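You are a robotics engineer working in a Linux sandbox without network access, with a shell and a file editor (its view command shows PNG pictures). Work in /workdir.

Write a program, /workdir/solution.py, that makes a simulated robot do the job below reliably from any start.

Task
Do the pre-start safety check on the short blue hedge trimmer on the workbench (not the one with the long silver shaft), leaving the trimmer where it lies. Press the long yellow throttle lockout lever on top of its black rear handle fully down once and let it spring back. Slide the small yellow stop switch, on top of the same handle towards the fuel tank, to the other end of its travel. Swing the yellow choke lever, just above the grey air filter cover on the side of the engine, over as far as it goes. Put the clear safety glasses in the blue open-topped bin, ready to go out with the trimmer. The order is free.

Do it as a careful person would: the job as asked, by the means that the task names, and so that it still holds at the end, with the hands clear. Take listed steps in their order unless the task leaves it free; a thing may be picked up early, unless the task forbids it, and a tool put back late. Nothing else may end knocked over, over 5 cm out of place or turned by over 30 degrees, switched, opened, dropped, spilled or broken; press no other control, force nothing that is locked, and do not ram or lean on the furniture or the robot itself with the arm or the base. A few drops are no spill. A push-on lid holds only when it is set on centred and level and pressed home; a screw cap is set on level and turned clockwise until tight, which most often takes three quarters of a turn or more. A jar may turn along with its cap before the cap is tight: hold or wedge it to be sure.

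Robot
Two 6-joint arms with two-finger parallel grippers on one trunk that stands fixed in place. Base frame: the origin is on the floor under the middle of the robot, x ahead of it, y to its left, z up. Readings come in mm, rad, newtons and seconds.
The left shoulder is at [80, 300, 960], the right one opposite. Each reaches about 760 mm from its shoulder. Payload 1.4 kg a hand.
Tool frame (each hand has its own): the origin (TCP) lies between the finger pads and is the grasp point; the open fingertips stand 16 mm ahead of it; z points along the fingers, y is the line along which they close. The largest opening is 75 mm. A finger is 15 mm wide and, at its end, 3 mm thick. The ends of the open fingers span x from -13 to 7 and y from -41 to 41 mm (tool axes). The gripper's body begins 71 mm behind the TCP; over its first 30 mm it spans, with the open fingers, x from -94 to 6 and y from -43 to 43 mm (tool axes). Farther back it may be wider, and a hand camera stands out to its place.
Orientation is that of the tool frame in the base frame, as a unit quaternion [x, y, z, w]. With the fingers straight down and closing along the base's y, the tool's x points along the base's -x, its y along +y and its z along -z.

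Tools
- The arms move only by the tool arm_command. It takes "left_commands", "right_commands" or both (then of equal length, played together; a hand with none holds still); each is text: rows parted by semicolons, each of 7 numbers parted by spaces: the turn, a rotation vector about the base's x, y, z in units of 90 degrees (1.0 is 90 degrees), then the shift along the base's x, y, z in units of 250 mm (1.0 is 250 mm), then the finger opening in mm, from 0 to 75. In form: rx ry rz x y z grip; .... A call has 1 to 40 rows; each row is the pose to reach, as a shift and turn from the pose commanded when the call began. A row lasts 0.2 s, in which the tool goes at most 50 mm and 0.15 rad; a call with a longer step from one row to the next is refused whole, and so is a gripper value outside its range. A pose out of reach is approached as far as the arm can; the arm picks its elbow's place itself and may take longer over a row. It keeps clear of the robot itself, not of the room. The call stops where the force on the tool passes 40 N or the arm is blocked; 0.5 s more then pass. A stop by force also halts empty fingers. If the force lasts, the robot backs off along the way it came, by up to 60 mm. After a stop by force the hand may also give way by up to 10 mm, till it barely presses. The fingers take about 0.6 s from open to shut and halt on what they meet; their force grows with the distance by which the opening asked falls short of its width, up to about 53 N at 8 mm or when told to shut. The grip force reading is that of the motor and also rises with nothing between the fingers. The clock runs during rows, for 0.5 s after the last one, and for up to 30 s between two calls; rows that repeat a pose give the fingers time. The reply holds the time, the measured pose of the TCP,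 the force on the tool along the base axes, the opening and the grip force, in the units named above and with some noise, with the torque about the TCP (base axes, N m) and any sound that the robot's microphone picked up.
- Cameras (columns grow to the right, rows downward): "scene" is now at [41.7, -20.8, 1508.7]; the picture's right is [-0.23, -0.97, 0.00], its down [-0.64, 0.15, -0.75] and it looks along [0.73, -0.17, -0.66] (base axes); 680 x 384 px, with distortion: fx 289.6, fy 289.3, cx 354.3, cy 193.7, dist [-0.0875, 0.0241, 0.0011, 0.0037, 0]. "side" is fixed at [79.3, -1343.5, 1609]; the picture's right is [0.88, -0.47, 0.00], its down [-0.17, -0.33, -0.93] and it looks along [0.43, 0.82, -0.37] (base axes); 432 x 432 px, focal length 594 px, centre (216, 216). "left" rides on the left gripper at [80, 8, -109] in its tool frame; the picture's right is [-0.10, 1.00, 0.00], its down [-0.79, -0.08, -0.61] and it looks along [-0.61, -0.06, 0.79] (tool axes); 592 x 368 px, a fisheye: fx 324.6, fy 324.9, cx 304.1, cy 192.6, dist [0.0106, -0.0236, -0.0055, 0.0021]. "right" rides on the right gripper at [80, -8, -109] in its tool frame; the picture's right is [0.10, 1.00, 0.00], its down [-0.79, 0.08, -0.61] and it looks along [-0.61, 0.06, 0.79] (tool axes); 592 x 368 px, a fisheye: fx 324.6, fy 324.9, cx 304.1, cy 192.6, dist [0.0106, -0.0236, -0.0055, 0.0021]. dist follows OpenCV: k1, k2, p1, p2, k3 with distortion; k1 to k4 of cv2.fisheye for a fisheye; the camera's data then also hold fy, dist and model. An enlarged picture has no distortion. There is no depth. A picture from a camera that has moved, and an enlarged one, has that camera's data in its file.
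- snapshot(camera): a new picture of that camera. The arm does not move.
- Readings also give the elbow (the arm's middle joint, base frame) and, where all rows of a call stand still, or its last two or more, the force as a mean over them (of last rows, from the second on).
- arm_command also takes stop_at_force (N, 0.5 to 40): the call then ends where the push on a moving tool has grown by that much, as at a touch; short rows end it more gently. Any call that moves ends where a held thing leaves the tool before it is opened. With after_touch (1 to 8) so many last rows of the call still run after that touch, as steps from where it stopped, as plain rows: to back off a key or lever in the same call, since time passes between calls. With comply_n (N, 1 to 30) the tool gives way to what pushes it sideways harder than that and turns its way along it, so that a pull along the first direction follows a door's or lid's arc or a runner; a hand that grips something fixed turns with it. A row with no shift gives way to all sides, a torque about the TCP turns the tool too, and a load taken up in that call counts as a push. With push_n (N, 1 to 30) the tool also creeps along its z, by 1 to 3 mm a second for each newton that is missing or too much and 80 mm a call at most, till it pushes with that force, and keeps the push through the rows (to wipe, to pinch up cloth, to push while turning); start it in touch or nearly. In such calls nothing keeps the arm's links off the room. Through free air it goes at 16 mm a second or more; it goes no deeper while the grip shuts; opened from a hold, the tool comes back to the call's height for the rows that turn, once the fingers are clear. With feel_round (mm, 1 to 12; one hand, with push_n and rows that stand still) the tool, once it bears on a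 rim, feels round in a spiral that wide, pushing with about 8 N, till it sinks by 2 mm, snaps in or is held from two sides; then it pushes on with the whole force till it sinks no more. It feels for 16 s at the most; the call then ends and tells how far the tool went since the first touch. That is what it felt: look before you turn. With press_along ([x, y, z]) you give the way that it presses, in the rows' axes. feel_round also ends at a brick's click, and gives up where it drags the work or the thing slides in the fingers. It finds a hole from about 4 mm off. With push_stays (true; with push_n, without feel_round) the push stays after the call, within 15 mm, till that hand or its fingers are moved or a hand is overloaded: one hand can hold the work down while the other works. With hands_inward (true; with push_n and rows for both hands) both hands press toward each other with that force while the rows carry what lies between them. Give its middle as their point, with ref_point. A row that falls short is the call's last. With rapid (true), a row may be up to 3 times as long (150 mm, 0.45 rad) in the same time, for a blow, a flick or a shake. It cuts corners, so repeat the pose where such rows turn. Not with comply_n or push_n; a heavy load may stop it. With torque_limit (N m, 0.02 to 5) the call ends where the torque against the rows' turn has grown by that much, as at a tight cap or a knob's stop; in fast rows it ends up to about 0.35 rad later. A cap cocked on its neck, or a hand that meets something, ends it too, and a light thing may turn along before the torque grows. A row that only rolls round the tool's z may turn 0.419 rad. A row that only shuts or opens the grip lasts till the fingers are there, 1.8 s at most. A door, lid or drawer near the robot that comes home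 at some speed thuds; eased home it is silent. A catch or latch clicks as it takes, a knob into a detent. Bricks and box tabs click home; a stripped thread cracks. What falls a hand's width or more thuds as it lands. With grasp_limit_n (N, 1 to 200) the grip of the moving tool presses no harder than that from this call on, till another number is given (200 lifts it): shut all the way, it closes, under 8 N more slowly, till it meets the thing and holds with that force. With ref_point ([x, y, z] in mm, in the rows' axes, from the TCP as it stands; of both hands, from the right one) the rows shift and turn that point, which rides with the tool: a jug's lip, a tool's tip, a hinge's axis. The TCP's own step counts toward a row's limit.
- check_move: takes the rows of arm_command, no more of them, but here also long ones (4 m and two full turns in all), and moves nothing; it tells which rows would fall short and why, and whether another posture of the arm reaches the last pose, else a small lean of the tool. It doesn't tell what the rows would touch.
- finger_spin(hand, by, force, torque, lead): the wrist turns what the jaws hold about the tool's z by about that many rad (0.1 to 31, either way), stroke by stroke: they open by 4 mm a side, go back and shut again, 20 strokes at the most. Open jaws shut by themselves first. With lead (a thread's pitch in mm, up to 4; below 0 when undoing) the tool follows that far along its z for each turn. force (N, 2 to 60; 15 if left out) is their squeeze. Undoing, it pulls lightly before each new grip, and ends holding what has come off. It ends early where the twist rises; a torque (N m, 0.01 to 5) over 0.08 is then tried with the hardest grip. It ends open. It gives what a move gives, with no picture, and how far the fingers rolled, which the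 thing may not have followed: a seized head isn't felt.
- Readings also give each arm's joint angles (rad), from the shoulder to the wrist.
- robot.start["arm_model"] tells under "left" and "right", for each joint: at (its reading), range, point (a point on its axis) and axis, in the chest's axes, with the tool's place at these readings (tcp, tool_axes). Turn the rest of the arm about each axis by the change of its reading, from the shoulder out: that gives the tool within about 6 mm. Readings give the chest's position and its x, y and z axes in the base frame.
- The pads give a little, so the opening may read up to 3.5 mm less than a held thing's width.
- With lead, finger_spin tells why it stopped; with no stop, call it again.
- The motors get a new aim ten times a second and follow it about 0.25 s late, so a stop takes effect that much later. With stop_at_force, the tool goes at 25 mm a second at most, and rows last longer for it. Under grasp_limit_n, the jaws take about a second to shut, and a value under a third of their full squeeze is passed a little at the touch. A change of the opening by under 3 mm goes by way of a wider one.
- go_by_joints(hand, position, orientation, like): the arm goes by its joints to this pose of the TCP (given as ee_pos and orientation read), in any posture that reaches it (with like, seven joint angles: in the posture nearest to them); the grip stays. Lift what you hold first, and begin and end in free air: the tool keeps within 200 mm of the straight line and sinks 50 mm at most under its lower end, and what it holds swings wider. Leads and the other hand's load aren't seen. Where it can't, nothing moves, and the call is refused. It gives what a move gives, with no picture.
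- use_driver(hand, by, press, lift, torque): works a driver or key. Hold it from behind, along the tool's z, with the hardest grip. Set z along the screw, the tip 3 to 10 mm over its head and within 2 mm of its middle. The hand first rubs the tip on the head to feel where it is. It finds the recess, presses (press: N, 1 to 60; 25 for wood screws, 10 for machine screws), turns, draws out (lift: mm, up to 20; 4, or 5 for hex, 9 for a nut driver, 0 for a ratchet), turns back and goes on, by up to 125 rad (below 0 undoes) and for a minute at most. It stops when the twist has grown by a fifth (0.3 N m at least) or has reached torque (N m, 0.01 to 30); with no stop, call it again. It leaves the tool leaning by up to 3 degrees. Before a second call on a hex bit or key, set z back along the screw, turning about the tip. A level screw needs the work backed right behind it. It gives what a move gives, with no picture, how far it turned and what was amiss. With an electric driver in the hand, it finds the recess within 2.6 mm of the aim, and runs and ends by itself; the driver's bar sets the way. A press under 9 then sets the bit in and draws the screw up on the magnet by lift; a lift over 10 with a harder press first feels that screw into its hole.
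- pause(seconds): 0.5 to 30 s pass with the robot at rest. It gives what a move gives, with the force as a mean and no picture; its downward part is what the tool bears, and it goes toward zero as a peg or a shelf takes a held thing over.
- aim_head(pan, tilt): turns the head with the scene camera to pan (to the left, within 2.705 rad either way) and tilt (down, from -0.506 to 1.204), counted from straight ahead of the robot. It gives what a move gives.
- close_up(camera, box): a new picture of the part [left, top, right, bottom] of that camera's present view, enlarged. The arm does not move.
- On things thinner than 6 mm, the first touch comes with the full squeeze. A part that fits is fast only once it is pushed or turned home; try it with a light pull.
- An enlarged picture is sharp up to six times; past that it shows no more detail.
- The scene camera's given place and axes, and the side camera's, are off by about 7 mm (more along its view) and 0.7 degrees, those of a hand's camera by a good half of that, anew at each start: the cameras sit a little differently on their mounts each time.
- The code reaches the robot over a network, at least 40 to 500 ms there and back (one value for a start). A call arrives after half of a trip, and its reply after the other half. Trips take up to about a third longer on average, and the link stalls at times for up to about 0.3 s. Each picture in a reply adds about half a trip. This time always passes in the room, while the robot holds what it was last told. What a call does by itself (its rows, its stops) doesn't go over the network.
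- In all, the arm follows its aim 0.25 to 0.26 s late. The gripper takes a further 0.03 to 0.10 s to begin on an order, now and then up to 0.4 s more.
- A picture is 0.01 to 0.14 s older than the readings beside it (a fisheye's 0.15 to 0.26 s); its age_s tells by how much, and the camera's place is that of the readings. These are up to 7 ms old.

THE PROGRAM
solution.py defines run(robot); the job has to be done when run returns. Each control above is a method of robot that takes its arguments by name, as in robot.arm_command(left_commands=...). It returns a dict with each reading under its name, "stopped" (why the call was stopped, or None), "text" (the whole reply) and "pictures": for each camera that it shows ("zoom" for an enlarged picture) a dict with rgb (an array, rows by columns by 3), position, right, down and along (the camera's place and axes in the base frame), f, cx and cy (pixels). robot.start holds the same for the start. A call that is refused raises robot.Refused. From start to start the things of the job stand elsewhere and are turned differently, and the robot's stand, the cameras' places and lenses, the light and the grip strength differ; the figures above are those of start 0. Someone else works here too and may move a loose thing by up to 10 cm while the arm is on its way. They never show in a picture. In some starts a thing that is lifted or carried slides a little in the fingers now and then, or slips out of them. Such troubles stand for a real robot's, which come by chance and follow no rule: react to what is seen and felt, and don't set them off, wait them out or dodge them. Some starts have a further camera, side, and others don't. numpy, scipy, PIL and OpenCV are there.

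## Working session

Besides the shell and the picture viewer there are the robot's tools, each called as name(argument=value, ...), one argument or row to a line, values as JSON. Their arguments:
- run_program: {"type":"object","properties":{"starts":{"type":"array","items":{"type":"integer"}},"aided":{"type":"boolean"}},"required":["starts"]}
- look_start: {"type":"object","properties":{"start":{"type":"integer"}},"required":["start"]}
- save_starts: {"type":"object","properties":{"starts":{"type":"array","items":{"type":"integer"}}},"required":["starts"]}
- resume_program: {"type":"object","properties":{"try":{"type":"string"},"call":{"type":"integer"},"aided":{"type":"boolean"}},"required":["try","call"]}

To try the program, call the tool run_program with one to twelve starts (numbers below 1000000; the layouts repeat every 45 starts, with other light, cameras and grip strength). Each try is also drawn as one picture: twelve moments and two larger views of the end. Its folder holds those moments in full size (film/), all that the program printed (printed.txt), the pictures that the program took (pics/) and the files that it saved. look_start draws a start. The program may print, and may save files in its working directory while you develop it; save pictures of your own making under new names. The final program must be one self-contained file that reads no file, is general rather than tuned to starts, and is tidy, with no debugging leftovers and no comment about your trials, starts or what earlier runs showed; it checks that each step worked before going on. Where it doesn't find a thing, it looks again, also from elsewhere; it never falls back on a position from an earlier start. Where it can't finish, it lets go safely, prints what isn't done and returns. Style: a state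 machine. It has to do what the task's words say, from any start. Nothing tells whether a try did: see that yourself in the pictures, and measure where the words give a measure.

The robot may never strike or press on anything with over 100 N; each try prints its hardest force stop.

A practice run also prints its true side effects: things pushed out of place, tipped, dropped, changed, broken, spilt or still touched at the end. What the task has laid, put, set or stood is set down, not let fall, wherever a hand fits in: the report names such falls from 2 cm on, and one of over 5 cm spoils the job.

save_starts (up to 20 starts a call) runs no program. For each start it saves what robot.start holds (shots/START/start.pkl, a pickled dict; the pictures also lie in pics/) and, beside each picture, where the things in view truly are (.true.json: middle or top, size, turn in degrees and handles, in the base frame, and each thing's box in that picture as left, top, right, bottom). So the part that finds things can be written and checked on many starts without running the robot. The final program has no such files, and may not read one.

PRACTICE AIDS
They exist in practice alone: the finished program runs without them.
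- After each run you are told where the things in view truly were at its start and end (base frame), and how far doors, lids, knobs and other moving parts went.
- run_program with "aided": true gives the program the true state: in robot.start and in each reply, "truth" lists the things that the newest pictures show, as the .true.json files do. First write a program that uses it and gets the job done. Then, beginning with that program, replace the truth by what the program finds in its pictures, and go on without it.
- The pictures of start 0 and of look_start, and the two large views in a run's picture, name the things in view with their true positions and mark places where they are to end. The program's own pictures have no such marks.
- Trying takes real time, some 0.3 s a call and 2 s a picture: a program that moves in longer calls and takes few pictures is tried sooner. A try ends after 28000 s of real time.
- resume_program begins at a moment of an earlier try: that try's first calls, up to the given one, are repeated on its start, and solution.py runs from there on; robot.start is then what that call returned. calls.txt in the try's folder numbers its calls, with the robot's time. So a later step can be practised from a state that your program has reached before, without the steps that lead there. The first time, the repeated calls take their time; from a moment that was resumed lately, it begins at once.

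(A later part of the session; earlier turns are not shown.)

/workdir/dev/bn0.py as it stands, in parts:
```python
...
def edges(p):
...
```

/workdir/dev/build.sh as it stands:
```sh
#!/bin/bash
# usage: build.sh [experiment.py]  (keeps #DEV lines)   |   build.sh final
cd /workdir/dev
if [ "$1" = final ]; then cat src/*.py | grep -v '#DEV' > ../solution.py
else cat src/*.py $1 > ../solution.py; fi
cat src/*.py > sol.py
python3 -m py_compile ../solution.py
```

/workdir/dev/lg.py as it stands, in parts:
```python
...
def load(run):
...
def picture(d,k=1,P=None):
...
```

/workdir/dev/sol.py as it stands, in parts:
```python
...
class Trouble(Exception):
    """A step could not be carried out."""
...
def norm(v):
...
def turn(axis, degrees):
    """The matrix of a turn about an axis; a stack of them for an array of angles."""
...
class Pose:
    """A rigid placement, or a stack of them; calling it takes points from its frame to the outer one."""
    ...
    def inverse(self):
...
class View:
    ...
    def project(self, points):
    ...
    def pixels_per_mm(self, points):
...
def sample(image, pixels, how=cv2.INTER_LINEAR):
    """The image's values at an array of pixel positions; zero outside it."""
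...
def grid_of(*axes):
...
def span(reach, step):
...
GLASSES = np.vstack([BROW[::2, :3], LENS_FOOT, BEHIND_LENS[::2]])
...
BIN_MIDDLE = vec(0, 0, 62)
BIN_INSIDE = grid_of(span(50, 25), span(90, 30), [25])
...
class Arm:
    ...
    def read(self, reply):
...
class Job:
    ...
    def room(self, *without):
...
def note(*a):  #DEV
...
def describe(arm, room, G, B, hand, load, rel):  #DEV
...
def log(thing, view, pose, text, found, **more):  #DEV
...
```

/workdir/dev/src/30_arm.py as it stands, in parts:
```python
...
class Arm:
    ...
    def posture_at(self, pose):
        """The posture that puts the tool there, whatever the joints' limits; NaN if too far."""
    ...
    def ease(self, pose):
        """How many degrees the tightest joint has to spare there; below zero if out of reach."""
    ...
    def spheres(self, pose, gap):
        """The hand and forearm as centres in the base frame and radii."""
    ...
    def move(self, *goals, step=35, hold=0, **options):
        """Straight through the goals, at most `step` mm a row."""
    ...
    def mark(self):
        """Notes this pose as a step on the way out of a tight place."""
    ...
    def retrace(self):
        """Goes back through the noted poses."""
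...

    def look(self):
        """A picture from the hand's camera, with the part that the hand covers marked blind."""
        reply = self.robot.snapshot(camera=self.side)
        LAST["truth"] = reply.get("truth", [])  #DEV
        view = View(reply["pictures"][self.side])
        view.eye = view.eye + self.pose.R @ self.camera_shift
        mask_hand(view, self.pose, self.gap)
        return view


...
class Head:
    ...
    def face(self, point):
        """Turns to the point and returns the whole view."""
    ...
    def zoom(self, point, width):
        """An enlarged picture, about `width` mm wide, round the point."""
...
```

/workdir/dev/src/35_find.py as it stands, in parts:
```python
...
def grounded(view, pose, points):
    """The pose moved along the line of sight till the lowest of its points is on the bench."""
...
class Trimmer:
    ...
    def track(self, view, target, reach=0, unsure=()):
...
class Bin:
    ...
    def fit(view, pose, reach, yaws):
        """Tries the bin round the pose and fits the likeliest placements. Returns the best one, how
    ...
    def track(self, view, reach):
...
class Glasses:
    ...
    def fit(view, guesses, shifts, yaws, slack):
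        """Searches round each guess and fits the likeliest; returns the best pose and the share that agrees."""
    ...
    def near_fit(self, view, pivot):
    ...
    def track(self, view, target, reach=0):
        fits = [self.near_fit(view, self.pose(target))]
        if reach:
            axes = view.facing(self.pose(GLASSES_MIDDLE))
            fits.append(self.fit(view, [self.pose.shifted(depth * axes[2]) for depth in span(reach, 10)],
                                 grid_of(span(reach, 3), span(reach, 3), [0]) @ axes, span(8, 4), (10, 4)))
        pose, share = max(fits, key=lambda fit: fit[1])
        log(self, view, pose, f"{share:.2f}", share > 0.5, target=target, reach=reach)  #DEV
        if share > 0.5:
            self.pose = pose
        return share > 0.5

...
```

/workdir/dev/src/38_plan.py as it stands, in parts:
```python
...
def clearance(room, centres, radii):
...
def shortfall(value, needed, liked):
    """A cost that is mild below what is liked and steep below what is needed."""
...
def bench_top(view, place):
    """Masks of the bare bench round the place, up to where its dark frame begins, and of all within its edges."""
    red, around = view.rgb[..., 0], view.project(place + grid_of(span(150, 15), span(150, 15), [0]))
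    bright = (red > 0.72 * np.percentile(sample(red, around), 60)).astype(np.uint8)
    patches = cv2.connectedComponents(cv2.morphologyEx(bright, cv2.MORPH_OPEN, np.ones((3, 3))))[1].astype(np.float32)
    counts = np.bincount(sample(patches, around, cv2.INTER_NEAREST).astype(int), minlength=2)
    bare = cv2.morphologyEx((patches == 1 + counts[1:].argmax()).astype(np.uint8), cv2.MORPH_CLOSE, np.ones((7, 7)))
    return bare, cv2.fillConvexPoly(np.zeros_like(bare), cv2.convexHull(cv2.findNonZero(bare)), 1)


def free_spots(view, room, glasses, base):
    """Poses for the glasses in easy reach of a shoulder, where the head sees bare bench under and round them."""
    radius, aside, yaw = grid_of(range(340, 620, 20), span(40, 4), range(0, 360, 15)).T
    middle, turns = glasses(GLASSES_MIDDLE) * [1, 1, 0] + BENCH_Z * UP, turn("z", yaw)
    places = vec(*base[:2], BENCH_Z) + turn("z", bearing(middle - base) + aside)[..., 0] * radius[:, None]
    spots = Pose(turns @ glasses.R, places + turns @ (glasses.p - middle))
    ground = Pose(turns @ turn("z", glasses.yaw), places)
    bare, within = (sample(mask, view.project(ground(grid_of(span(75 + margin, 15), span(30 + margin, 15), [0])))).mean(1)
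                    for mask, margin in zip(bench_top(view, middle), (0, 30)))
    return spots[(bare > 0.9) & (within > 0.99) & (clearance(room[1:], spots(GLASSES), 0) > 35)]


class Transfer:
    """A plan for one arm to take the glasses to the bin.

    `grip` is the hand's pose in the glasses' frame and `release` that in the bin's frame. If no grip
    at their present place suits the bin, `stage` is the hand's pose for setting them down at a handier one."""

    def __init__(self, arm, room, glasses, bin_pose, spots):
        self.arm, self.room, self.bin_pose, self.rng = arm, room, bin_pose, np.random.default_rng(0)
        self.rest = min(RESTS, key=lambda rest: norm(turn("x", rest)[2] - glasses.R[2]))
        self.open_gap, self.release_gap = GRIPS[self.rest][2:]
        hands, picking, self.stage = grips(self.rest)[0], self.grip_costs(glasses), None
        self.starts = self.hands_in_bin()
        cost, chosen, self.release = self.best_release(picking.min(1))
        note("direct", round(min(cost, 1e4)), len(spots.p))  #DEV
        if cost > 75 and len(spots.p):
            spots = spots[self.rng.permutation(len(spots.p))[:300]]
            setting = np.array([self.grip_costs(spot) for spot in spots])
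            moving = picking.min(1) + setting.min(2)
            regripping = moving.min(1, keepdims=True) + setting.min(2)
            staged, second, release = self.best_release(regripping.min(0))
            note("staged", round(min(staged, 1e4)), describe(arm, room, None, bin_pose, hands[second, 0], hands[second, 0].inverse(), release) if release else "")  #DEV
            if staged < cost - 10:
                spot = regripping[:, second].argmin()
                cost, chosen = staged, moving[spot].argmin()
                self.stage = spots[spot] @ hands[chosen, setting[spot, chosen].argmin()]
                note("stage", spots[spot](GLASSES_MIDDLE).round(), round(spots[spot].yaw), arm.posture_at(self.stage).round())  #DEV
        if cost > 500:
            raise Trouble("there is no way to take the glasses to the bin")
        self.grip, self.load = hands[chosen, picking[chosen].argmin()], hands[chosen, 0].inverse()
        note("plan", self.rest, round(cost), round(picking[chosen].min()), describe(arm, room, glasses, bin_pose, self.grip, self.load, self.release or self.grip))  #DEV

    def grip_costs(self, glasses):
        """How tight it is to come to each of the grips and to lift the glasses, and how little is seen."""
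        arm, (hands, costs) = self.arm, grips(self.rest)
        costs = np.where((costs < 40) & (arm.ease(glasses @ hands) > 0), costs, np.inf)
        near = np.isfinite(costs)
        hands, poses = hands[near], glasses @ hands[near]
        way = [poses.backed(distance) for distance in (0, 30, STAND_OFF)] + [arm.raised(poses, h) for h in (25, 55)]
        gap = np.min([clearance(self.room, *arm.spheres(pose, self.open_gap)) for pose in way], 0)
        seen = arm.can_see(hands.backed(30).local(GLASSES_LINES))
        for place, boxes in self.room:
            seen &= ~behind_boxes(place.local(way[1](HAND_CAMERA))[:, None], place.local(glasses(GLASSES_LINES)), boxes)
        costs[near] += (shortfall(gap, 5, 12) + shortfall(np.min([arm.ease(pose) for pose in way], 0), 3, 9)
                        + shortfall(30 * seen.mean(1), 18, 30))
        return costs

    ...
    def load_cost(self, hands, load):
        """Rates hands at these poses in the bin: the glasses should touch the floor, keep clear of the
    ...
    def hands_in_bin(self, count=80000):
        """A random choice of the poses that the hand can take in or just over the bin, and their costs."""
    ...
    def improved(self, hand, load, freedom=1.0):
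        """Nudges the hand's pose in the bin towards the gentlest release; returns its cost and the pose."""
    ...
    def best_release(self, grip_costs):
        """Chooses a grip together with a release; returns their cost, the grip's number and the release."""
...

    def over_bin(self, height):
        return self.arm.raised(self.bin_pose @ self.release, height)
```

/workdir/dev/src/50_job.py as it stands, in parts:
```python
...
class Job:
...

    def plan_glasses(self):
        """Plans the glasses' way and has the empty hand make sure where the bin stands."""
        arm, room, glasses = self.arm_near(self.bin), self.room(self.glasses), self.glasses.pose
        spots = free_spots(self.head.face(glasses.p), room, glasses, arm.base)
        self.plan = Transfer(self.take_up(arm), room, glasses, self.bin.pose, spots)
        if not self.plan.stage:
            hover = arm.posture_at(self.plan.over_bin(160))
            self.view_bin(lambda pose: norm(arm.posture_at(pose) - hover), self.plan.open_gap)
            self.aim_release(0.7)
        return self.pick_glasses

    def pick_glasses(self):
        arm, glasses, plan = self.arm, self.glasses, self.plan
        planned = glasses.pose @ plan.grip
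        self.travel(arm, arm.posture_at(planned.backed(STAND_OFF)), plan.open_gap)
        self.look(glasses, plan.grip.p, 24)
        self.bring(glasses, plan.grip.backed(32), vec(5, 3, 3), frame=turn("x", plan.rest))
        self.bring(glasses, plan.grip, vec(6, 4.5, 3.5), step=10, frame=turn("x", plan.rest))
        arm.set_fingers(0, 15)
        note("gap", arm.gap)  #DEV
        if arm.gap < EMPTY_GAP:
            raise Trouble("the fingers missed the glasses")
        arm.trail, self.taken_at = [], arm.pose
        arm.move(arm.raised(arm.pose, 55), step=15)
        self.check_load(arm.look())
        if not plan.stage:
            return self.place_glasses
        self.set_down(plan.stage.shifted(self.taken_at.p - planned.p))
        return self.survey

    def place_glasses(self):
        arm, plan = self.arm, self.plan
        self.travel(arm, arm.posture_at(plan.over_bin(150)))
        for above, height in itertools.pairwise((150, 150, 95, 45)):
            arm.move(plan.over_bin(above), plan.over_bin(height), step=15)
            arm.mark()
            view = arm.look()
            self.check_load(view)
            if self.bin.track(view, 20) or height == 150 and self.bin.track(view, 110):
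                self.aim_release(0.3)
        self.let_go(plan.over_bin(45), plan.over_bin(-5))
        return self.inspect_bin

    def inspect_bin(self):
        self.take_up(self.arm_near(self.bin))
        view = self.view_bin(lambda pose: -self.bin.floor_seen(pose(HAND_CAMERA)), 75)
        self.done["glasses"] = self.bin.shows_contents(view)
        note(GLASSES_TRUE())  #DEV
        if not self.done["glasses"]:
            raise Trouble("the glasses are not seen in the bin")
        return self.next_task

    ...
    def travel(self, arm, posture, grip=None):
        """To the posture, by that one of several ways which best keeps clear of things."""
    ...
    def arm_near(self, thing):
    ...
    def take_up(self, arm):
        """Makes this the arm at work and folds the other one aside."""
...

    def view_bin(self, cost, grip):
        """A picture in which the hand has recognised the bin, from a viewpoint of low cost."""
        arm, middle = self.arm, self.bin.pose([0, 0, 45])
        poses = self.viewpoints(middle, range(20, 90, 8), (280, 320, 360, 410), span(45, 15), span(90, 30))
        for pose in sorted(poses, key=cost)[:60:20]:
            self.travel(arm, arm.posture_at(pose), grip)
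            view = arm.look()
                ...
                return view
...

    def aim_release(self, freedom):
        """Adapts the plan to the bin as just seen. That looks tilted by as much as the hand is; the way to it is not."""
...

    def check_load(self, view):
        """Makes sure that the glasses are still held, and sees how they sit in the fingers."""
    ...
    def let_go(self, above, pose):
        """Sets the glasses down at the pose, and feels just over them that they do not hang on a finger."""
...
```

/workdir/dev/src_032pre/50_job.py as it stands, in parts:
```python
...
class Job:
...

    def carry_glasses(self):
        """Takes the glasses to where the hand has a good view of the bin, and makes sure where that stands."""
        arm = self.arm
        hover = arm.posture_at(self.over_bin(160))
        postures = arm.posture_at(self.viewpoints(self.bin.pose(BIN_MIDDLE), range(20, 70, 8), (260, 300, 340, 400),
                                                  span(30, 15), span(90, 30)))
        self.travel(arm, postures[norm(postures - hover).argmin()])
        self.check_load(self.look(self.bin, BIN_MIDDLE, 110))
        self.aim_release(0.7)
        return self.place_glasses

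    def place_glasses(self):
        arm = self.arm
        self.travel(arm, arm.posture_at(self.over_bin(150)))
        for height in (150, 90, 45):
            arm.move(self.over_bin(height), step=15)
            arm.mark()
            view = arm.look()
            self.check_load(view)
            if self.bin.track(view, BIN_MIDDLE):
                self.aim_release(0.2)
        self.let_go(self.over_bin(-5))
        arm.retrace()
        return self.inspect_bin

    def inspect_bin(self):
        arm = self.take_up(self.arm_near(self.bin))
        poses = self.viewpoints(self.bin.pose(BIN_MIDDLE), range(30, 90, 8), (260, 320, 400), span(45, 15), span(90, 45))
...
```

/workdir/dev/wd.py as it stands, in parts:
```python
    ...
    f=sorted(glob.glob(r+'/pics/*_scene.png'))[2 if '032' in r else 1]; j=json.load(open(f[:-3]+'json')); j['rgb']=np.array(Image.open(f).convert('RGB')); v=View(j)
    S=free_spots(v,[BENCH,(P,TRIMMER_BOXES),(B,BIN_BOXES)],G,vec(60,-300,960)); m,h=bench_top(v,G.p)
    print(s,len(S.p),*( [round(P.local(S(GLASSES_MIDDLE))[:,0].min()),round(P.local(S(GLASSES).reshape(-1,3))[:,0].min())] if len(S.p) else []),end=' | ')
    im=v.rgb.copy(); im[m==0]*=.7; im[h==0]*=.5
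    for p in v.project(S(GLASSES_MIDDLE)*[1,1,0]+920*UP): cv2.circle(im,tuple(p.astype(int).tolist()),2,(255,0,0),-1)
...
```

View /workdir/dev/v.png

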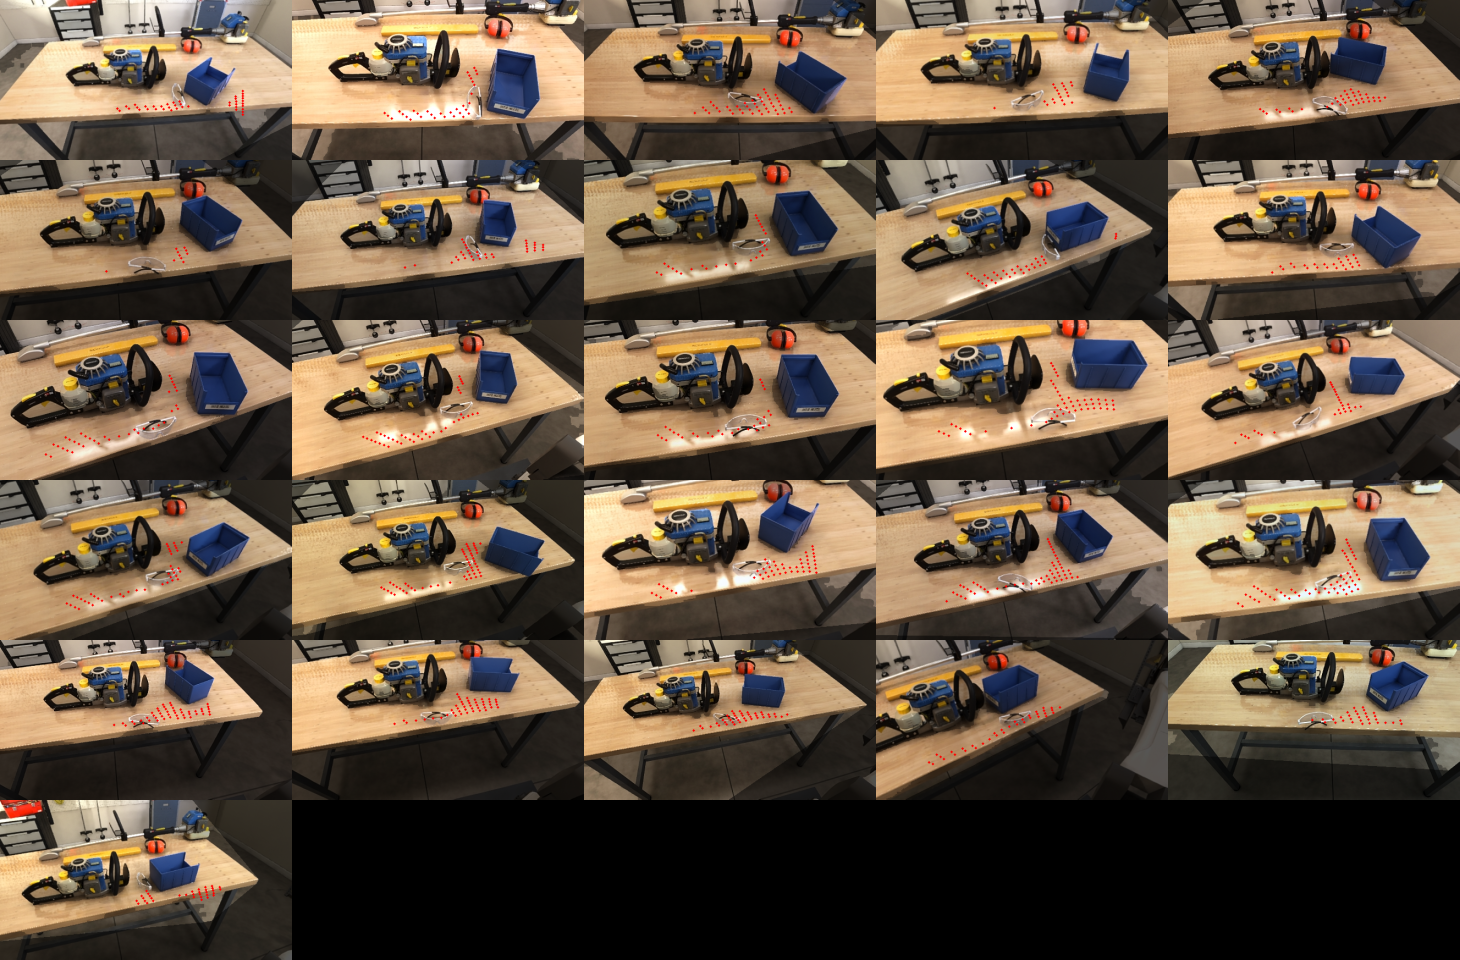

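```bash
cd /workdir/dev; cat > ed.py <<'EOF'
def sub(path,a,b):
    path='/workdir/dev/src/'+path; s=open(path).read(); assert s.count(a)==1,(path,a,s.count(a)); open(path,'w').write(s.replace(a,b))
def cut(path,a,b,new):
    path='/workdir/dev/src/'+path; s=open(path).read(); assert s.count(a)==1,(path,a,s.count(a)); i=s.index(a); j=s.index(b,i); open(path,'w').write(s[:i]+new+s[j:])
EOF
python3 - <<'EOF'
from ed import *
p='38_plan.py'
sub(p,'''    """Masks of the bare bench round the place, up to where its dark frame begins, and of all within its edges."""''','''    """A mask of the bright surface round the place, up to where the dark frame and the floor begin."""''')
cut(p,'    bare = cv2.morphologyEx(','\n\ndef free_spots','''    return cv2.morphologyEx((patches == 1 + counts[1:].argmax()).astype(np.float32), cv2.MORPH_CLOSE, np.ones((7, 7)))
''')
cut(p,'    ground = Pose(turns @ turn("z", glasses.yaw), places)','\n\nclass Transfer','''    clear = clearance(room[1:], spots(GLASSES), 0) > 35
    ground = Pose(turns @ turn("z", glasses.yaw), places)[clear](grid_of(span(105, 15), span(75, 15), [0]))
    shaded = clearance(room[1:], ground[..., None, :], 0) < 60
    return spots[clear][np.maximum(sample(bench_top(view, middle), view.project(ground)), shaded).mean(1) > 0.96]
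''')
s=open('wd.py').read().replace("m,h=bench_top(v,G.p)","m=bench_top(v,G.p)").replace("im[m==0]*=.7; im[h==0]*=.5","im[m==0]*=.4"); open('wd.py','w').write(s)
EOF
./build.sh; time python3 wd.py
```

```text
46 97 -199 -271 | 48 29 -138 -190 | 49 102 -184 -232 | 51 134 -140 -193 | 53 95 -161 -207 | 54 30 -137 -184 | 55 235 -164 -209 | 56 47 -160 -206 | 57 16 -170 -216 | 58 4 -160 -209 | 59 83 -152 -198 | 61 61 -154 -195 | 62 36 -161 -207 | 64 272 -155 -204 | 65 73 -150 -188 | 66 113 -159 -207 | 67 269 -153 -205 | 70 80 -136 -193 | 71 89 -150 -188 | 72 126 -165 -211 | 113 234 -183 -229 | 114 261 -160 -206 | 118 72 -151 -199 | 121 8 -143 -183 | 126 49 -146 -185 | 134 26 -179 -237 | (960, 1460, 3)
real	0m12.439s
user	0m11.568s
sys	0m0.891s
```

View /workdir/dev/v.png

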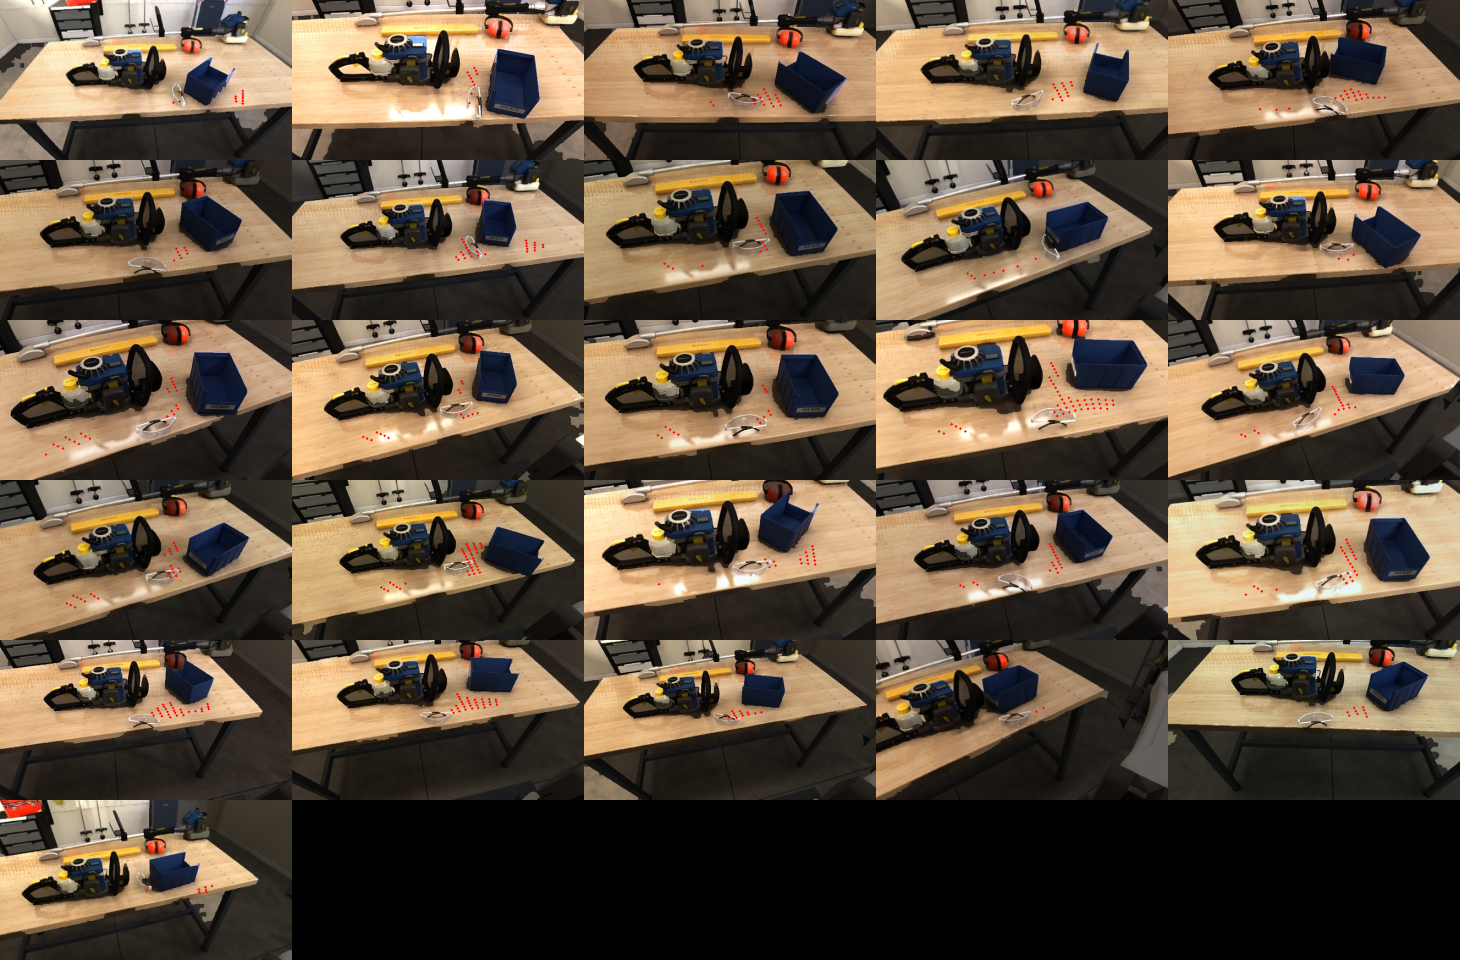

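```bash
cd /workdir/dev; python3 - <<'EOF'
from ed import *
p='50_job.py'
cut(p,'    def plan_glasses(self):','    def pick_glasses','''    def plan_glasses(self):
        arm, room, glasses = self.take_up(self.arm_near(self.bin)), self.room(self.glasses), self.glasses.pose
        spots = free_spots(self.head.face(glasses.p), room, glasses, arm.base)
        self.plan = Transfer(arm, room, glasses, self.bin.pose, spots)
        return self.pick_glasses

''')
sub(p,'''        if not plan.stage:
            return self.place_glasses
''','''        if not plan.stage:
            return self.carry_glasses
''')
cut(p,'    def place_glasses(self):','    def inspect_bin','''    def carry_glasses(self):
        """Takes the glasses to where the hand has a good view of the bin."""
        arm = self.arm
        hover = arm.posture_at(self.plan.over_bin(160))
        self.check_load(self.view_bin(lambda pose: norm(arm.posture_at(pose) - hover)))
        self.aim_release(0.7)
        return self.place_glasses

    def place_glasses(self):
        """Comes down in steps, checking the glasses and the bin at each one."""
        arm, plan = self.arm, self.plan
        self.travel(arm, arm.posture_at(plan.over_bin(150)))
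        for above, height in itertools.pairwise((150, 150, 95, 45)):
            arm.move(plan.over_bin(above), plan.over_bin(height), step=15)
            arm.mark()
            view = arm.look()
            self.check_load(view)
            if self.bin_was_moved():
                arm.retrace()
                plan.renew(self.room(self.glasses), self.bin.pose)
                return self.carry_glasses
            if self.bin.track(view, 20):
                self.aim_release(0.3)
        self.let_go(plan.over_bin(45), plan.over_bin(-5))
        return self.inspect_bin

''')
sub(p,'def view_bin(self, cost, grip):','def view_bin(self, cost, grip=None):')
sub(p,'''    def aim_release(self, freedom):''','''    def bin_was_moved(self):
        """Has the head look past the arm at the bin, and notes its place if that has changed."""
        before = self.sighted[self.bin]
        view = self.head.zoom(before(BIN_MIDDLE), 680)
        self.arm.mask(view)
        pose, overlap, share = self.bin.fit(view, before, 100, span(24, 12))
        pose = grounded(view, pose, np.zeros((1, 3)))
        moved = overlap > 0.7 and share > 0.55 and norm(pose(BIN_INSIDE) - before(BIN_INSIDE)).max() > 18
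        log(self.bin, view, pose, f"watch {overlap:.2f}/{share:.2f} d={norm(pose(BIN_INSIDE) - before(BIN_INSIDE)).max():.0f} {moved}", True)  #DEV
        if moved:
            self.bin.pose = self.sighted[self.bin] = pose
        return moved

    def aim_release(self, freedom):''')
p='30_arm.py'
sub(p,'''    def look(self):
''','''    def mask(self, view):
        """Marks blind what the hand and the forearm may hide in another camera's picture."""
        centres, radii = self.spheres(self.pose, self.gap)
        for pixel, size in zip(view.project(centres), (radii + 22) * view.pixels_per_mm(centres)):
            cv2.circle(view.blind, pixel.astype(int).tolist(), int(size), 1, -1)

    def look(self):
''')
p='38_plan.py'
sub(p,'''        cost, chosen, self.release = self.best_release(picking.min(1))
''','''        cost, chosen, self.release = self.best_release(picking.min(1))
''')
sub(p,'''        self.grip, self.load = hands[chosen, picking[chosen].argmin()], hands[chosen, 0].inverse()
''','''        self.grip, self.load = hands[chosen, picking[chosen].argmin()], hands[chosen, 0].inverse()
        self.release_cost = cost - picking[chosen].min()
''')
sub(p,'''    def over_bin(self, height):''','''    def renew(self, room, bin_pose):
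        """Finds a release for the present grip after the bin has been moved."""
        self.room, self.bin_pose = room, bin_pose
        hands, tightness = self.hands_in_bin()
        starts = [self.release, *hands[np.argsort(tightness + self.load_cost(hands, self.load))[:3]]]
        cost, self.release = min((self.improved(hand, self.load) for hand in starts), key=lambda plan: plan[0])
        note("renew", round(cost), round(self.release_cost), describe(self.arm, room, None, bin_pose, self.load.inverse(), self.load, self.release))  #DEV
        if cost > max(self.release_cost + 15, 45):
            raise Trouble("the grip does not suit the bin at its new place")

    def over_bin(self, height):''')
sub(p,'''        costs[near] += (shortfall(gap, 5, 12) + shortfall(np.min([arm.ease(pose) for pose in way], 0), 3, 9)
                        + shortfall(30 * seen.mean(1), 18, 30))
''','''        costs[near] += (shortfall(gap, 5, 12) + shortfall(np.min([arm.ease(pose) for pose in way], 0), 3, 9)
                        + shortfall(arm.posture_at(poses)[:, 2], 36, 50) + shortfall(30 * seen.mean(1), 18, 30))
''')
p='35_find.py'
sub(p,'''        fits = [self.near_fit(view, self.pose(target))]
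        if reach:
''','''        fits = [self.near_fit(view, self.pose(target))]
        if reach or fits[0][1] < 0.65:
            reach = max(reach, 12)
''')
EOF
./build.sh xg.py; cat pl0.py | head -20; python3 pl1.py 2>&1 | grep -v '^staged\|^stage' | sed 's/ q=\[[^]]*\]//g' | paste - - | cut -c1-130
```

```text
from sol import *
import truth as tr, time, sys
class Rb: pass
def tp(t): return Pose(turn('z',t['yaw']),[*t['centre'][:2],920])
def clearance(obst,centres,radii):
    return np.min([(box_distance(P.local(centres),B)-radii).min(-1) for P,B in obst],0)
def lens_grasps(xs=(0,30,45,54)):
    out=[]
    for x in sorted({*xs,*[-x for x in xs]}):
        k=np.argmin(np.abs(BROW[:,0]-x)); p,t=BROW[k,:3],BROW[k,3:]
        for flip in (0,180):
            for dip in (45,60,75,90,105,120,135):
                R=tool_axes(bearing(t)+flip,dip); out.append((Pose(R,vec(p[0],p[1],34)),(round(p[0]),flip,dip)))
    return out
rng=np.random.default_rng(0)
def hand_poses(arm,B,obst,N=60000):
    az=bearing(B.p-arm.base)-B.yaw
    tips=rng.uniform([-62,-110,15],[62,105,130],(N,3)); 
    R=turn('z',az)@turn('y',rng.uniform(95,195,N))@turn('x',rng.uniform(-55,55,N))@turn('z',rng.uniform(-112,112,N))
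    H=at_tip(R,tips); H=H[arm.ease(B@H)>6][:12000]
0 direct 10 19	plan 0 10 10 x=-29 dip=50 fwd=-10 lean=0 -> fall=-1 low=2 tilt=10 roll=-9 clear=18
1 direct 23 23	plan 0 23 13 x=38 dip=48 fwd=-12 lean=0 -> fall=9 low=0 tilt=17 roll=10 clear=7
2 direct 10 8	plan 0 10 10 x=-39 dip=53 fwd=-15 lean=0 -> fall=-1 low=2 tilt=8 roll=-8 clear=15
3 direct 3 33	plan 0 3 3 x=1 dip=60 fwd=3 lean=0 -> fall=-0 low=2 tilt=8 roll=8 clear=10
4 direct 27 30	plan 0 27 17 x=46 dip=85 fwd=32 lean=20 -> fall=10 low=1 tilt=22 roll=9 clear=7
5 direct 19 128	plan 0 19 7 x=37 dip=74 fwd=28 lean=0 -> fall=10 low=1 tilt=16 roll=-7 clear=7
6 direct 25 105	plan 0 25 14 x=41 dip=44 fwd=26 lean=0 -> fall=3 low=1 tilt=11 roll=-10 clear=9
7 direct 23 0	plan 0 23 23 x=-48 dip=53 fwd=-16 lean=10 -> fall=-0 low=2 tilt=6 roll=-4 clear=14
8 direct 16 0	plan 0 16 10 x=-40 dip=58 fwd=-18 lean=0 -> fall=4 low=2 tilt=12 roll=-11 clear=4
9 direct 7 3	plan 0 7 6 x=1 dip=42 fwd=7 lean=0 -> fall=0 low=2 tilt=3 roll=-3 clear=17
10 direct 4 14	plan 0 4 4 x=-0 dip=48 fwd=6 lean=0 -> fall=0 low=2 tilt=6 roll=6 clear=16
11 direct 12 26	plan 0 12 12 x=26 dip=79 fwd=21 lean=10 -> fall=0 low=2 tilt=10 roll=-10 clear=10
12 direct 5 4	plan 0 5 4 x=1 dip=54 fwd=5 lean=0 -> fall=1 low=1 tilt=11 roll=10 clear=6
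13 direct 32 11	plan 0 32 19 x=22 dip=84 fwd=-18 lean=20 -> fall=9 low=1 tilt=19 roll=5 clear=3
14 direct 4 164	plan 0 4 4 x=-18 dip=49 fwd=17 lean=0 -> fall=0 low=2 tilt=7 roll=6 clear=12
15 direct 36 234	plan 0 36 20 x=37 dip=74 fwd=28 lean=20 -> fall=15 low=0 tilt=25 roll=-10 clear=7
16 direct 9 52	plan 0 9 9 x=-20 dip=37 fwd=17 lean=0 -> fall=-0 low=2 tilt=8 roll=8 clear=15
17 direct 12 22	plan 0 12 12 x=-38 dip=48 fwd=-12 lean=0 -> fall=-0 low=2 tilt=9 roll=-9 clear=16
18 direct 7 5	plan 0 7 7 x=-1 dip=42 fwd=7 lean=0 -> fall=-0 low=2 tilt=9 roll=9 clear=13
19 direct 15 281	plan 0 15 10 x=23 dip=84 fwd=-22 lean=10 -> fall=-0 low=0 tilt=17 roll=17 clear=18
20 direct 10 70	plan 0 10 10 x=-18 dip=49 fwd=17 lean=10 -> fall=0 low=2 tilt=8 roll=8 clear=11
21 direct 9 438	plan 0 9 9 x=1 dip=60 fwd=3 lean=10 -> fall=-1 low=2 tilt=7 roll=7 clear=11
22 direct 11 54	plan 0 11 11 x=28 dip=61 fwd=23 lean=10 -> fall=-0 low=2 tilt=8 roll=-8 clear=12
23 direct 73 59	plan 0 73 22 x=37 dip=69 fwd=28 lean=20 -> fall=36 low=8 tilt=46 roll=-20 clear=2
24 direct 52 33	plan 0 52 14 x=-47 dip=75 fwd=34 lean=10 -> fall=31 low=4 tilt=50 roll=10 clear=2
25 direct 24 0	plan 0 24 12 x=27 dip=73 fwd=22 lean=10 -> fall=7 low=0 tilt=15 roll=-8 clear=4
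26 direct 10 85	plan 0 10 10 x=-29 dip=50 fwd=-10 lean=0 -> fall=-1 low=2 tilt=11 roll=-10 clear=16
27 direct 7 71	plan 0 7 7 x=-28 dip=61 fwd=23 lean=0 -> fall=-0 low=2 tilt=6 roll=6 clear=10
28 direct 54 44	plan 0 54 16 x=46 dip=80 fwd=33 lean=20 -> fall=30 low=3 tilt=50 roll=-8 clear=1
29 direct 23 12	plan 0 23 11 x=21 dip=72 fwd=-14 lean=10 -> fall=1 low=2 tilt=16 roll=16 clear=1
30 direct 43 119	plan 0 43 17 x=37 dip=74 fwd=28 lean=20 -> fall=22 low=0 tilt=36 roll=-11 clear=3
31 direct 63 0	plan 0 63 14 x=-47 dip=75 fwd=34 lean=10 -> fall=37 low=11 tilt=52 roll=8 clear=2
32 direct 35 33	plan 0 35 14 x=-25 dip=84 fwd=19 lean=20 -> fall=20 low=0 tilt=33 roll=7 clear=10
33 direct 22 12	plan 0 22 14 x=39 dip=53 fwd=-15 lean=10 -> fall=7 low=0 tilt=15 roll=10 clear=9
34 direct 10 31	plan 0 10 10 x=-1 dip=54 fwd=5 lean=10 -> fall=-0 low=2 tilt=8 roll=-8 clear=12
35 direct 24 6	plan 0 24 12 x=45 dip=90 fwd=30 lean=10 -> fall=9 low=0 tilt=25 roll=12 clear=6
36 direct 173 40	plan 0 80 16 x=-30 dip=56 fwd=-13 lean=20 -> fall=34 low=17 tilt=43 roll=-24 clear=1
37 direct 7 45	plan 0 7 7 x=-47 dip=71 fwd=34 lean=0 -> fall=-0 low=2 tilt=9 roll=8 clear=11
38 direct 14 32	plan 0 14 7 x=27 dip=67 fwd=22 lean=0 -> fall=2 low=1 tilt=13 roll=-12 clear=6
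39 direct 30 44	plan 0 30 20 x=33 dip=79 fwd=-23 lean=20 -> fall=5 low=2 tilt=10 roll=2 clear=3
40 direct 16 29	plan 0 16 16 x=20 dip=66 fwd=-12 lean=20 -> fall=-0 low=2 tilt=10 roll=10 clear=18
41 direct 16 154	plan 0 16 9 x=37 dip=74 fwd=28 lean=10 -> fall=4 low=1 tilt=10 roll=-9 clear=3
42 direct 5 115	plan 0 5 5 x=-17 dip=60 fwd=16 lean=0 -> fall=-1 low=2 tilt=9 roll=9 clear=13
43 direct 15 19	plan 0 15 15 x=-39 dip=48 fwd=-12 lean=10 -> fall=-1 low=2 tilt=10 roll=-9 clear=14
44 direct 503 17	plan 0 213 13 x=16 dip=37 fwd=-0 lean=0 -> fall=59 low=32 tilt=59 roll=44 clear=1
```

run_program(
  starts=[114,118,126,134],
  aided=true,
)

```text
start 114: the program ran to its end; ended at 84 s after 47 calls; force stops 0; side effects: trimmer lockout was not taken as far as it goes; trimmer choke was not taken as far as it goes; picture: runs/033_start114/film.png
truly, at the start (base frame, mm): short hedge trimmer throttle lockout lever middle [690.0, 263.0, 1046.0], turned to -0.0 degrees (shut 0.0, open 9.0); short hedge trimmer stop switch middle [690.0, 204.0, 1065.0], slid to -0.0 (shut 0.0, open 11.0); short hedge trimmer choke lever middle [628.0, -8.0, 1065.0], turned to 0.0 degrees (shut 0.0, open 45.0); safety glasses middle [494.0, -108.0, 941.0], turned -97.0 degrees; parts bin middle [714.0, -461.0, 982.0], turned -15.0 degrees; safety glasses right temple middle [517.0, -115.0, 947.0], turned to -0.0 degrees (shut 0.0, open 88.0); safety glasses left temple middle [525.0, -107.0, 947.0], turned to -0.0 degrees (shut 0.0, open 88.0); short hedge trimmer throttle trigger middle [690.0, 225.0, 1012.0], turned to -0.0 degrees (shut 0.0, open 22.0); short hedge trimmer primer bulb middle [632.0, 51.0, 995.0], slid to -0.0 (shut 0.0, open 6.0); short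 hedge trimmer spark plug boot middle [655.0, -77.0, 1036.0], turned to -0.0 degrees (shut 0.0, open 38.0); short hedge trimmer filter cover knob middle [586.0, -2.0, 1023.0], turned to 0.0 degrees (shut 0.0, open 90.0); short hedge trimmer fuel cap middle [690.0, 123.0, 1062.0], turned -90.0 degrees; short hedge trimmer air filter cover middle [601.0, -2.0, 1024.0], turned to 0.0 degrees (shut 0.0, open 100.0); short hedge trimmer starter handle middle [645.0, 88.0, 1123.0], slid to -0.0 (shut 0.0, open 450.0); short hedge trimmer middle [692.0, 79.0, 1024.0], turned -90.0 degrees
truly, at the end (base frame, mm): short hedge trimmer throttle lockout lever middle [690.0, 263.0, 1046.0], turned to -0.0 degrees (shut 0.0, open 9.0); short hedge trimmer stop switch middle [690.0, 204.0, 1065.0], slid to -0.0 (shut 0.0, open 11.0); short hedge trimmer choke lever middle [628.0, -8.0, 1065.0], turned to 0.0 degrees (shut 0.0, open 45.0); safety glasses middle [733.0, -503.0, 944.0], turned -84.0 degrees; parts bin middle [714.0, -461.0, 982.0], turned -15.0 degrees
truly, parts that move: short hedge trimmer throttle lockout lever turns from 0 (shut) to 9 (open) degrees: -0 at the start, -0 to -0 on the way, -0 at the end; short hedge trimmer stop switch slides from 0 (shut) to 11 (open) mm: -0 at the start, -0 to -0 on the way, -0 at the end; short hedge trimmer choke lever turns from 0 (shut) to 45 (open) degrees: 0 at the start, 0 to 0 on the way, 0 at the end; safety glasses right temple turns from 0 (shut) to 88 (open) degrees: -0 at the start, -0 to -0 on the way, -0 at the end; safety glasses left temple turns from 0 (shut) to 88 (open) degrees: -0 at the start, -0 to -0 on the way, -0 at the end; short hedge trimmer throttle trigger turns from 0 (shut) to 22 (open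) degrees: -0 at the start, -0 to -0 on the way, -0 at the end; short hedge trimmer primer bulb slides from 0 (shut) to 6 (open) mm: -0 at the start, -0 to -0 on the way, -0 at the end; short hedge trimmer spark plug boot turns from 0 (shut) to 38 (open) degrees: -0 at the start, -0 to -0 on the way, -0 at the end
The whole job is done.

start 118: the program ran to its end; ended at 202 s after 130 calls; force stops 1, the hardest at 40 N; side effects: trimmer lockout was not taken as far as it goes; trimmer choke was not taken as far as it goes; picture: runs/033_start118/film.png
truly, at the start (base frame, mm): short hedge trimmer throttle lockout lever middle [740.0, 337.0, 1046.0], turned to -0.0 degrees (shut 0.0, open 9.0); short hedge trimmer stop switch middle [740.0, 278.0, 1065.0], slid to -0.0 (shut 0.0, open 11.0); short hedge trimmer choke lever middle [678.0, 66.0, 1065.0], turned to 0.0 degrees (shut 0.0, open 45.0); safety glasses middle [566.0, -120.0, 941.0], turned -116.0 degrees; parts bin middle [727.0, -383.0, 982.0], turned 157.0 degrees; safety glasses right temple middle [586.0, -135.0, 947.0], turned to -0.0 degrees (shut 0.0, open 88.0); safety glasses left temple middle [596.0, -130.0, 947.0], turned to -0.0 degrees (shut 0.0, open 88.0); short hedge trimmer primer bulb middle [682.0, 125.0, 995.0], slid to -0.0 (shut 0.0, open 6.0); short hedge trimmer filter cover knob middle [636.0, 72.0, 1023.0], turned to 0.0 degrees (shut 0.0, open 90.0); short hedge trimmer throttle trigger middle [740.0, 299.0, 1012.0], turned to -0.0 degrees (shut 0.0, open 22.0); short hedge trimmer air filter cover middle [651.0, 72.0, 1024.0], turned to 0.0 degrees (shut 0.0, open 100.0); short hedge trimmer fuel cap middle [740.0, 197.0, 1062.0], turned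 -90.0 degrees; short hedge trimmer starter handle middle [695.0, 162.0, 1123.0], slid to -0.0 (shut 0.0, open 450.0); short hedge trimmer middle [742.0, 153.0, 1024.0], turned -90.0 degrees
truly, at the end (base frame, mm): short hedge trimmer throttle lockout lever middle [740.0, 337.0, 1046.0], turned to -0.0 degrees (shut 0.0, open 9.0); short hedge trimmer stop switch middle [740.0, 278.0, 1065.0], slid to -0.0 (shut 0.0, open 11.0); short hedge trimmer choke lever middle [678.0, 66.0, 1065.0], turned to 0.0 degrees (shut 0.0, open 45.0); safety glasses middle [754.0, -360.0, 945.0], turned -124.0 degrees; parts bin middle [725.0, -379.0, 982.0], turned 162.0 degrees
truly, parts that move: short hedge trimmer throttle lockout lever turns from 0 (shut) to 9 (open) degrees: -0 at the start, -0 to -0 on the way, -0 at the end; short hedge trimmer stop switch slides from 0 (shut) to 11 (open) mm: -0 at the start, -0 to -0 on the way, -0 at the end; short hedge trimmer choke lever turns from 0 (shut) to 45 (open) degrees: 0 at the start, 0 to 0 on the way, 0 at the end; safety glasses right temple turns from 0 (shut) to 88 (open) degrees: -0 at the start, -0 to 0.7 on the way, 0.1 at the end; safety glasses left temple turns from 0 (shut) to 88 (open) degrees: -0 at the start, -0 to 0.4 on the way, -0 at the end; short hedge trimmer primer bulb slides from 0 (shut) to 6 (open) mm: -0 at the start, -0 to -0 on the way, -0 at the end; short hedge trimmer filter cover knob turns from 0 (shut) to 90 (open) degrees: 0 at the start, 0 to 0 on the way, 0 at the end; short hedge trimmer throttle trigger turns from 0 (shut) to 22 (open) degrees: -0 at the start, -0 to -0 on the way, -0 at the end
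Trouble: the right arm was stopped: stopped in row 8 (right hand): the force on the tool passed its limit at 40 N (the readings are from after the stop); the commanded pose is now the measured one.
The whole job is done.

start 126: the program ran to its end; ended at 341 s after 139 calls; force stops 0; side effects: safety glasses on the floor; trimmer lockout was not taken as far as it goes; trimmer choke was not taken as far as it goes; picture: runs/033_start126/film.png
truly, at the start (base frame, mm): short hedge trimmer throttle lockout lever middle [740.0, 338.0, 1046.0], turned to -0.0 degrees (shut 0.0, open 9.0); short hedge trimmer stop switch middle [740.0, 279.0, 1065.0], slid to -0.0 (shut 0.0, open 11.0); short hedge trimmer choke lever middle [678.0, 67.0, 1065.0], turned to 0.0 degrees (shut 0.0, open 45.0); safety glasses middle [549.0, 10.0, 941.0], turned 103.0 degrees; parts bin middle [751.0, -378.0, 982.0], turned -146.0 degrees; safety glasses right temple middle [525.0, 9.0, 947.0], turned to -0.0 degrees (shut 0.0, open 88.0); safety glasses left temple middle [520.0, -1.0, 947.0], turned to 0.0 degrees (shut 0.0, open 88.0); short hedge trimmer primer bulb middle [682.0, 126.0, 995.0], slid to -0.0 (shut 0.0, open 6.0); short hedge trimmer filter cover knob middle [636.0, 73.0, 1023.0], turned to 0.0 degrees (shut 0.0, open 90.0); short hedge trimmer throttle trigger middle [740.0, 300.0, 1012.0], turned to -0.0 degrees (shut 0.0, open 22.0); short hedge trimmer air filter cover middle [651.0, 73.0, 1024.0], turned to 0.0 degrees (shut 0.0, open 100.0); short hedge trimmer fuel cap middle [740.0, 198.0, 1062.0], turned -90.0 degrees; short hedge trimmer starter handle middle [695.0, 163.0, 1123.0], slid to -0.0 (shut 0.0, open 450.0);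 short hedge trimmer middle [742.0, 154.0, 1024.0], turned -90.0 degrees
truly, at the end (base frame, mm): short hedge trimmer throttle lockout lever middle [740.0, 338.0, 1046.0], turned to -0.0 degrees (shut 0.0, open 9.0); short hedge trimmer stop switch middle [740.0, 279.0, 1065.0], slid to -0.0 (shut 0.0, open 11.0); short hedge trimmer choke lever middle [678.0, 67.0, 1065.0], turned to 0.0 degrees (shut 0.0, open 45.0); safety glasses middle [507.0, -147.0, 21.0], turned 11.0 degrees; parts bin middle [751.0, -378.0, 982.0], turned -146.0 degrees
truly, parts that move: short hedge trimmer throttle lockout lever turns from 0 (shut) to 9 (open) degrees: -0 at the start, -0 to -0 on the way, -0 at the end; short hedge trimmer stop switch slides from 0 (shut) to 11 (open) mm: -0 at the start, -0 to -0 on the way, -0 at the end; short hedge trimmer choke lever turns from 0 (shut) to 45 (open) degrees: 0 at the start, 0 to 0 on the way, 0 at the end; safety glasses right temple turns from 0 (shut) to 88 (open) degrees: -0 at the start, -0 to 0.3 on the way, -0 at the end; safety glasses left temple turns from 0 (shut) to 88 (open) degrees: 0 at the start, 0 to 0 on the way, 0 at the end; short hedge trimmer primer bulb slides from 0 (shut) to 6 (open) mm: -0 at the start, -0 to -0 on the way, -0 at the end; short hedge trimmer filter cover knob turns from 0 (shut) to 90 (open) degrees: 0 at the start, 0 to 0 on the way, 0 at the end; short hedge trimmer throttle trigger turns from 0 (shut) to 22 (open) degrees: -0 at the start, -0 to -0 on the way, -0 at the end
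Trouble: the glasses could not be recognised from the hand.
Trouble: the glasses could not be recognised from the hand.
Trouble: the hand could not be lined up with the glasses.
Trouble: there is no way to take the glasses to the bin.
Trouble: the glasses are not seen in the bin.
Trouble: the glasses are not seen in the bin.
Not done: glasses.

start 134: the program ran to its end; ended at 315 s after 144 calls; force stops 0; side effects: safety glasses on the floor; trimmer lockout was not taken as far as it goes; trimmer choke was not taken as far as it goes; picture: runs/033_start134/film.png
truly, at the start (base frame, mm): short hedge trimmer throttle lockout lever middle [733.0, 320.0, 1046.0], turned to -0.0 degrees (shut 0.0, open 9.0); short hedge trimmer stop switch middle [733.0, 261.0, 1065.0], slid to -0.0 (shut 0.0, open 11.0); short hedge trimmer choke lever middle [671.0, 49.0, 1065.0], turned to 0.0 degrees (shut 0.0, open 45.0); safety glasses middle [711.0, -202.0, 941.0], turned -169.0 degrees; parts bin middle [716.0, -388.0, 982.0], turned 6.0 degrees; safety glasses right temple middle [712.0, -226.0, 947.0], turned to -0.0 degrees (shut 0.0, open 88.0); safety glasses left temple middle [722.0, -231.0, 947.0], turned to -0.0 degrees (shut 0.0, open 88.0); short hedge trimmer primer bulb middle [675.0, 108.0, 995.0], slid to -0.0 (shut 0.0, open 6.0); short hedge trimmer throttle trigger middle [733.0, 282.0, 1012.0], turned to -0.0 degrees (shut 0.0, open 22.0); short hedge trimmer filter cover knob middle [629.0, 55.0, 1023.0], turned to 0.0 degrees (shut 0.0, open 90.0); short hedge trimmer air filter cover middle [644.0, 55.0, 1024.0], turned to 0.0 degrees (shut 0.0, open 100.0); short hedge trimmer fuel cap middle [733.0, 180.0, 1062.0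], turned -90.0 degrees; short hedge trimmer starter handle middle [688.0, 145.0, 1123.0], slid to -0.0 (shut 0.0, open 450.0); short hedge trimmer middle [735.0, 136.0, 1024.0], turned -90.0 degrees; short hedge trimmer spark plug boot middle [698.0, -20.0, 1036.0], turned to -0.0 degrees (shut 0.0, open 38.0)
truly, at the end (base frame, mm): short hedge trimmer throttle lockout lever middle [733.0, 320.0, 1046.0], turned to -0.0 degrees (shut 0.0, open 9.0); short hedge trimmer stop switch middle [733.0, 261.0, 1065.0], slid to -0.0 (shut 0.0, open 11.0); short hedge trimmer choke lever middle [671.0, 49.0, 1065.0], turned to 0.0 degrees (shut 0.0, open 45.0); safety glasses middle [28.0, -405.0, 21.0], turned 6.0 degrees; parts bin middle [716.0, -388.0, 982.0], turned 6.0 degrees
truly, parts that move: short hedge trimmer throttle lockout lever turns from 0 (shut) to 9 (open) degrees: -0 at the start, -0 to -0 on the way, -0 at the end; short hedge trimmer stop switch slides from 0 (shut) to 11 (open) mm: -0 at the start, -0 to -0 on the way, -0 at the end; short hedge trimmer choke lever turns from 0 (shut) to 45 (open) degrees: 0 at the start, 0 to 0 on the way, 0 at the end; safety glasses right temple turns from 0 (shut) to 88 (open) degrees: -0 at the start, -0 to 0.8 on the way, 0.8 at the end; safety glasses left temple turns from 0 (shut) to 88 (open) degrees: -0 at the start, -0 to 0.4 on the way, 0.4 at the end; short hedge trimmer primer bulb slides from 0 (shut) to 6 (open) mm: -0 at the start, -0 to -0 on the way, -0 at the end; short hedge trimmer throttle trigger turns from 0 (shut) to 22 (open) degrees: -0 at the start, -0 to -0 on the way, -0 at the end; short hedge trimmer filter cover knob turns from 0 (shut) to 90 (open) degrees: 0 at the start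, 0 to 0 on the way, 0 at the end
Trouble: there is no way to take the glasses to the bin.
Trouble: the glasses could not be recognised from the hand.
Trouble: the glasses could not be recognised from the hand.
Trouble: the hand could not be lined up with the glasses.
Trouble: the glasses are not seen in the bin.
Not done: glasses.
```

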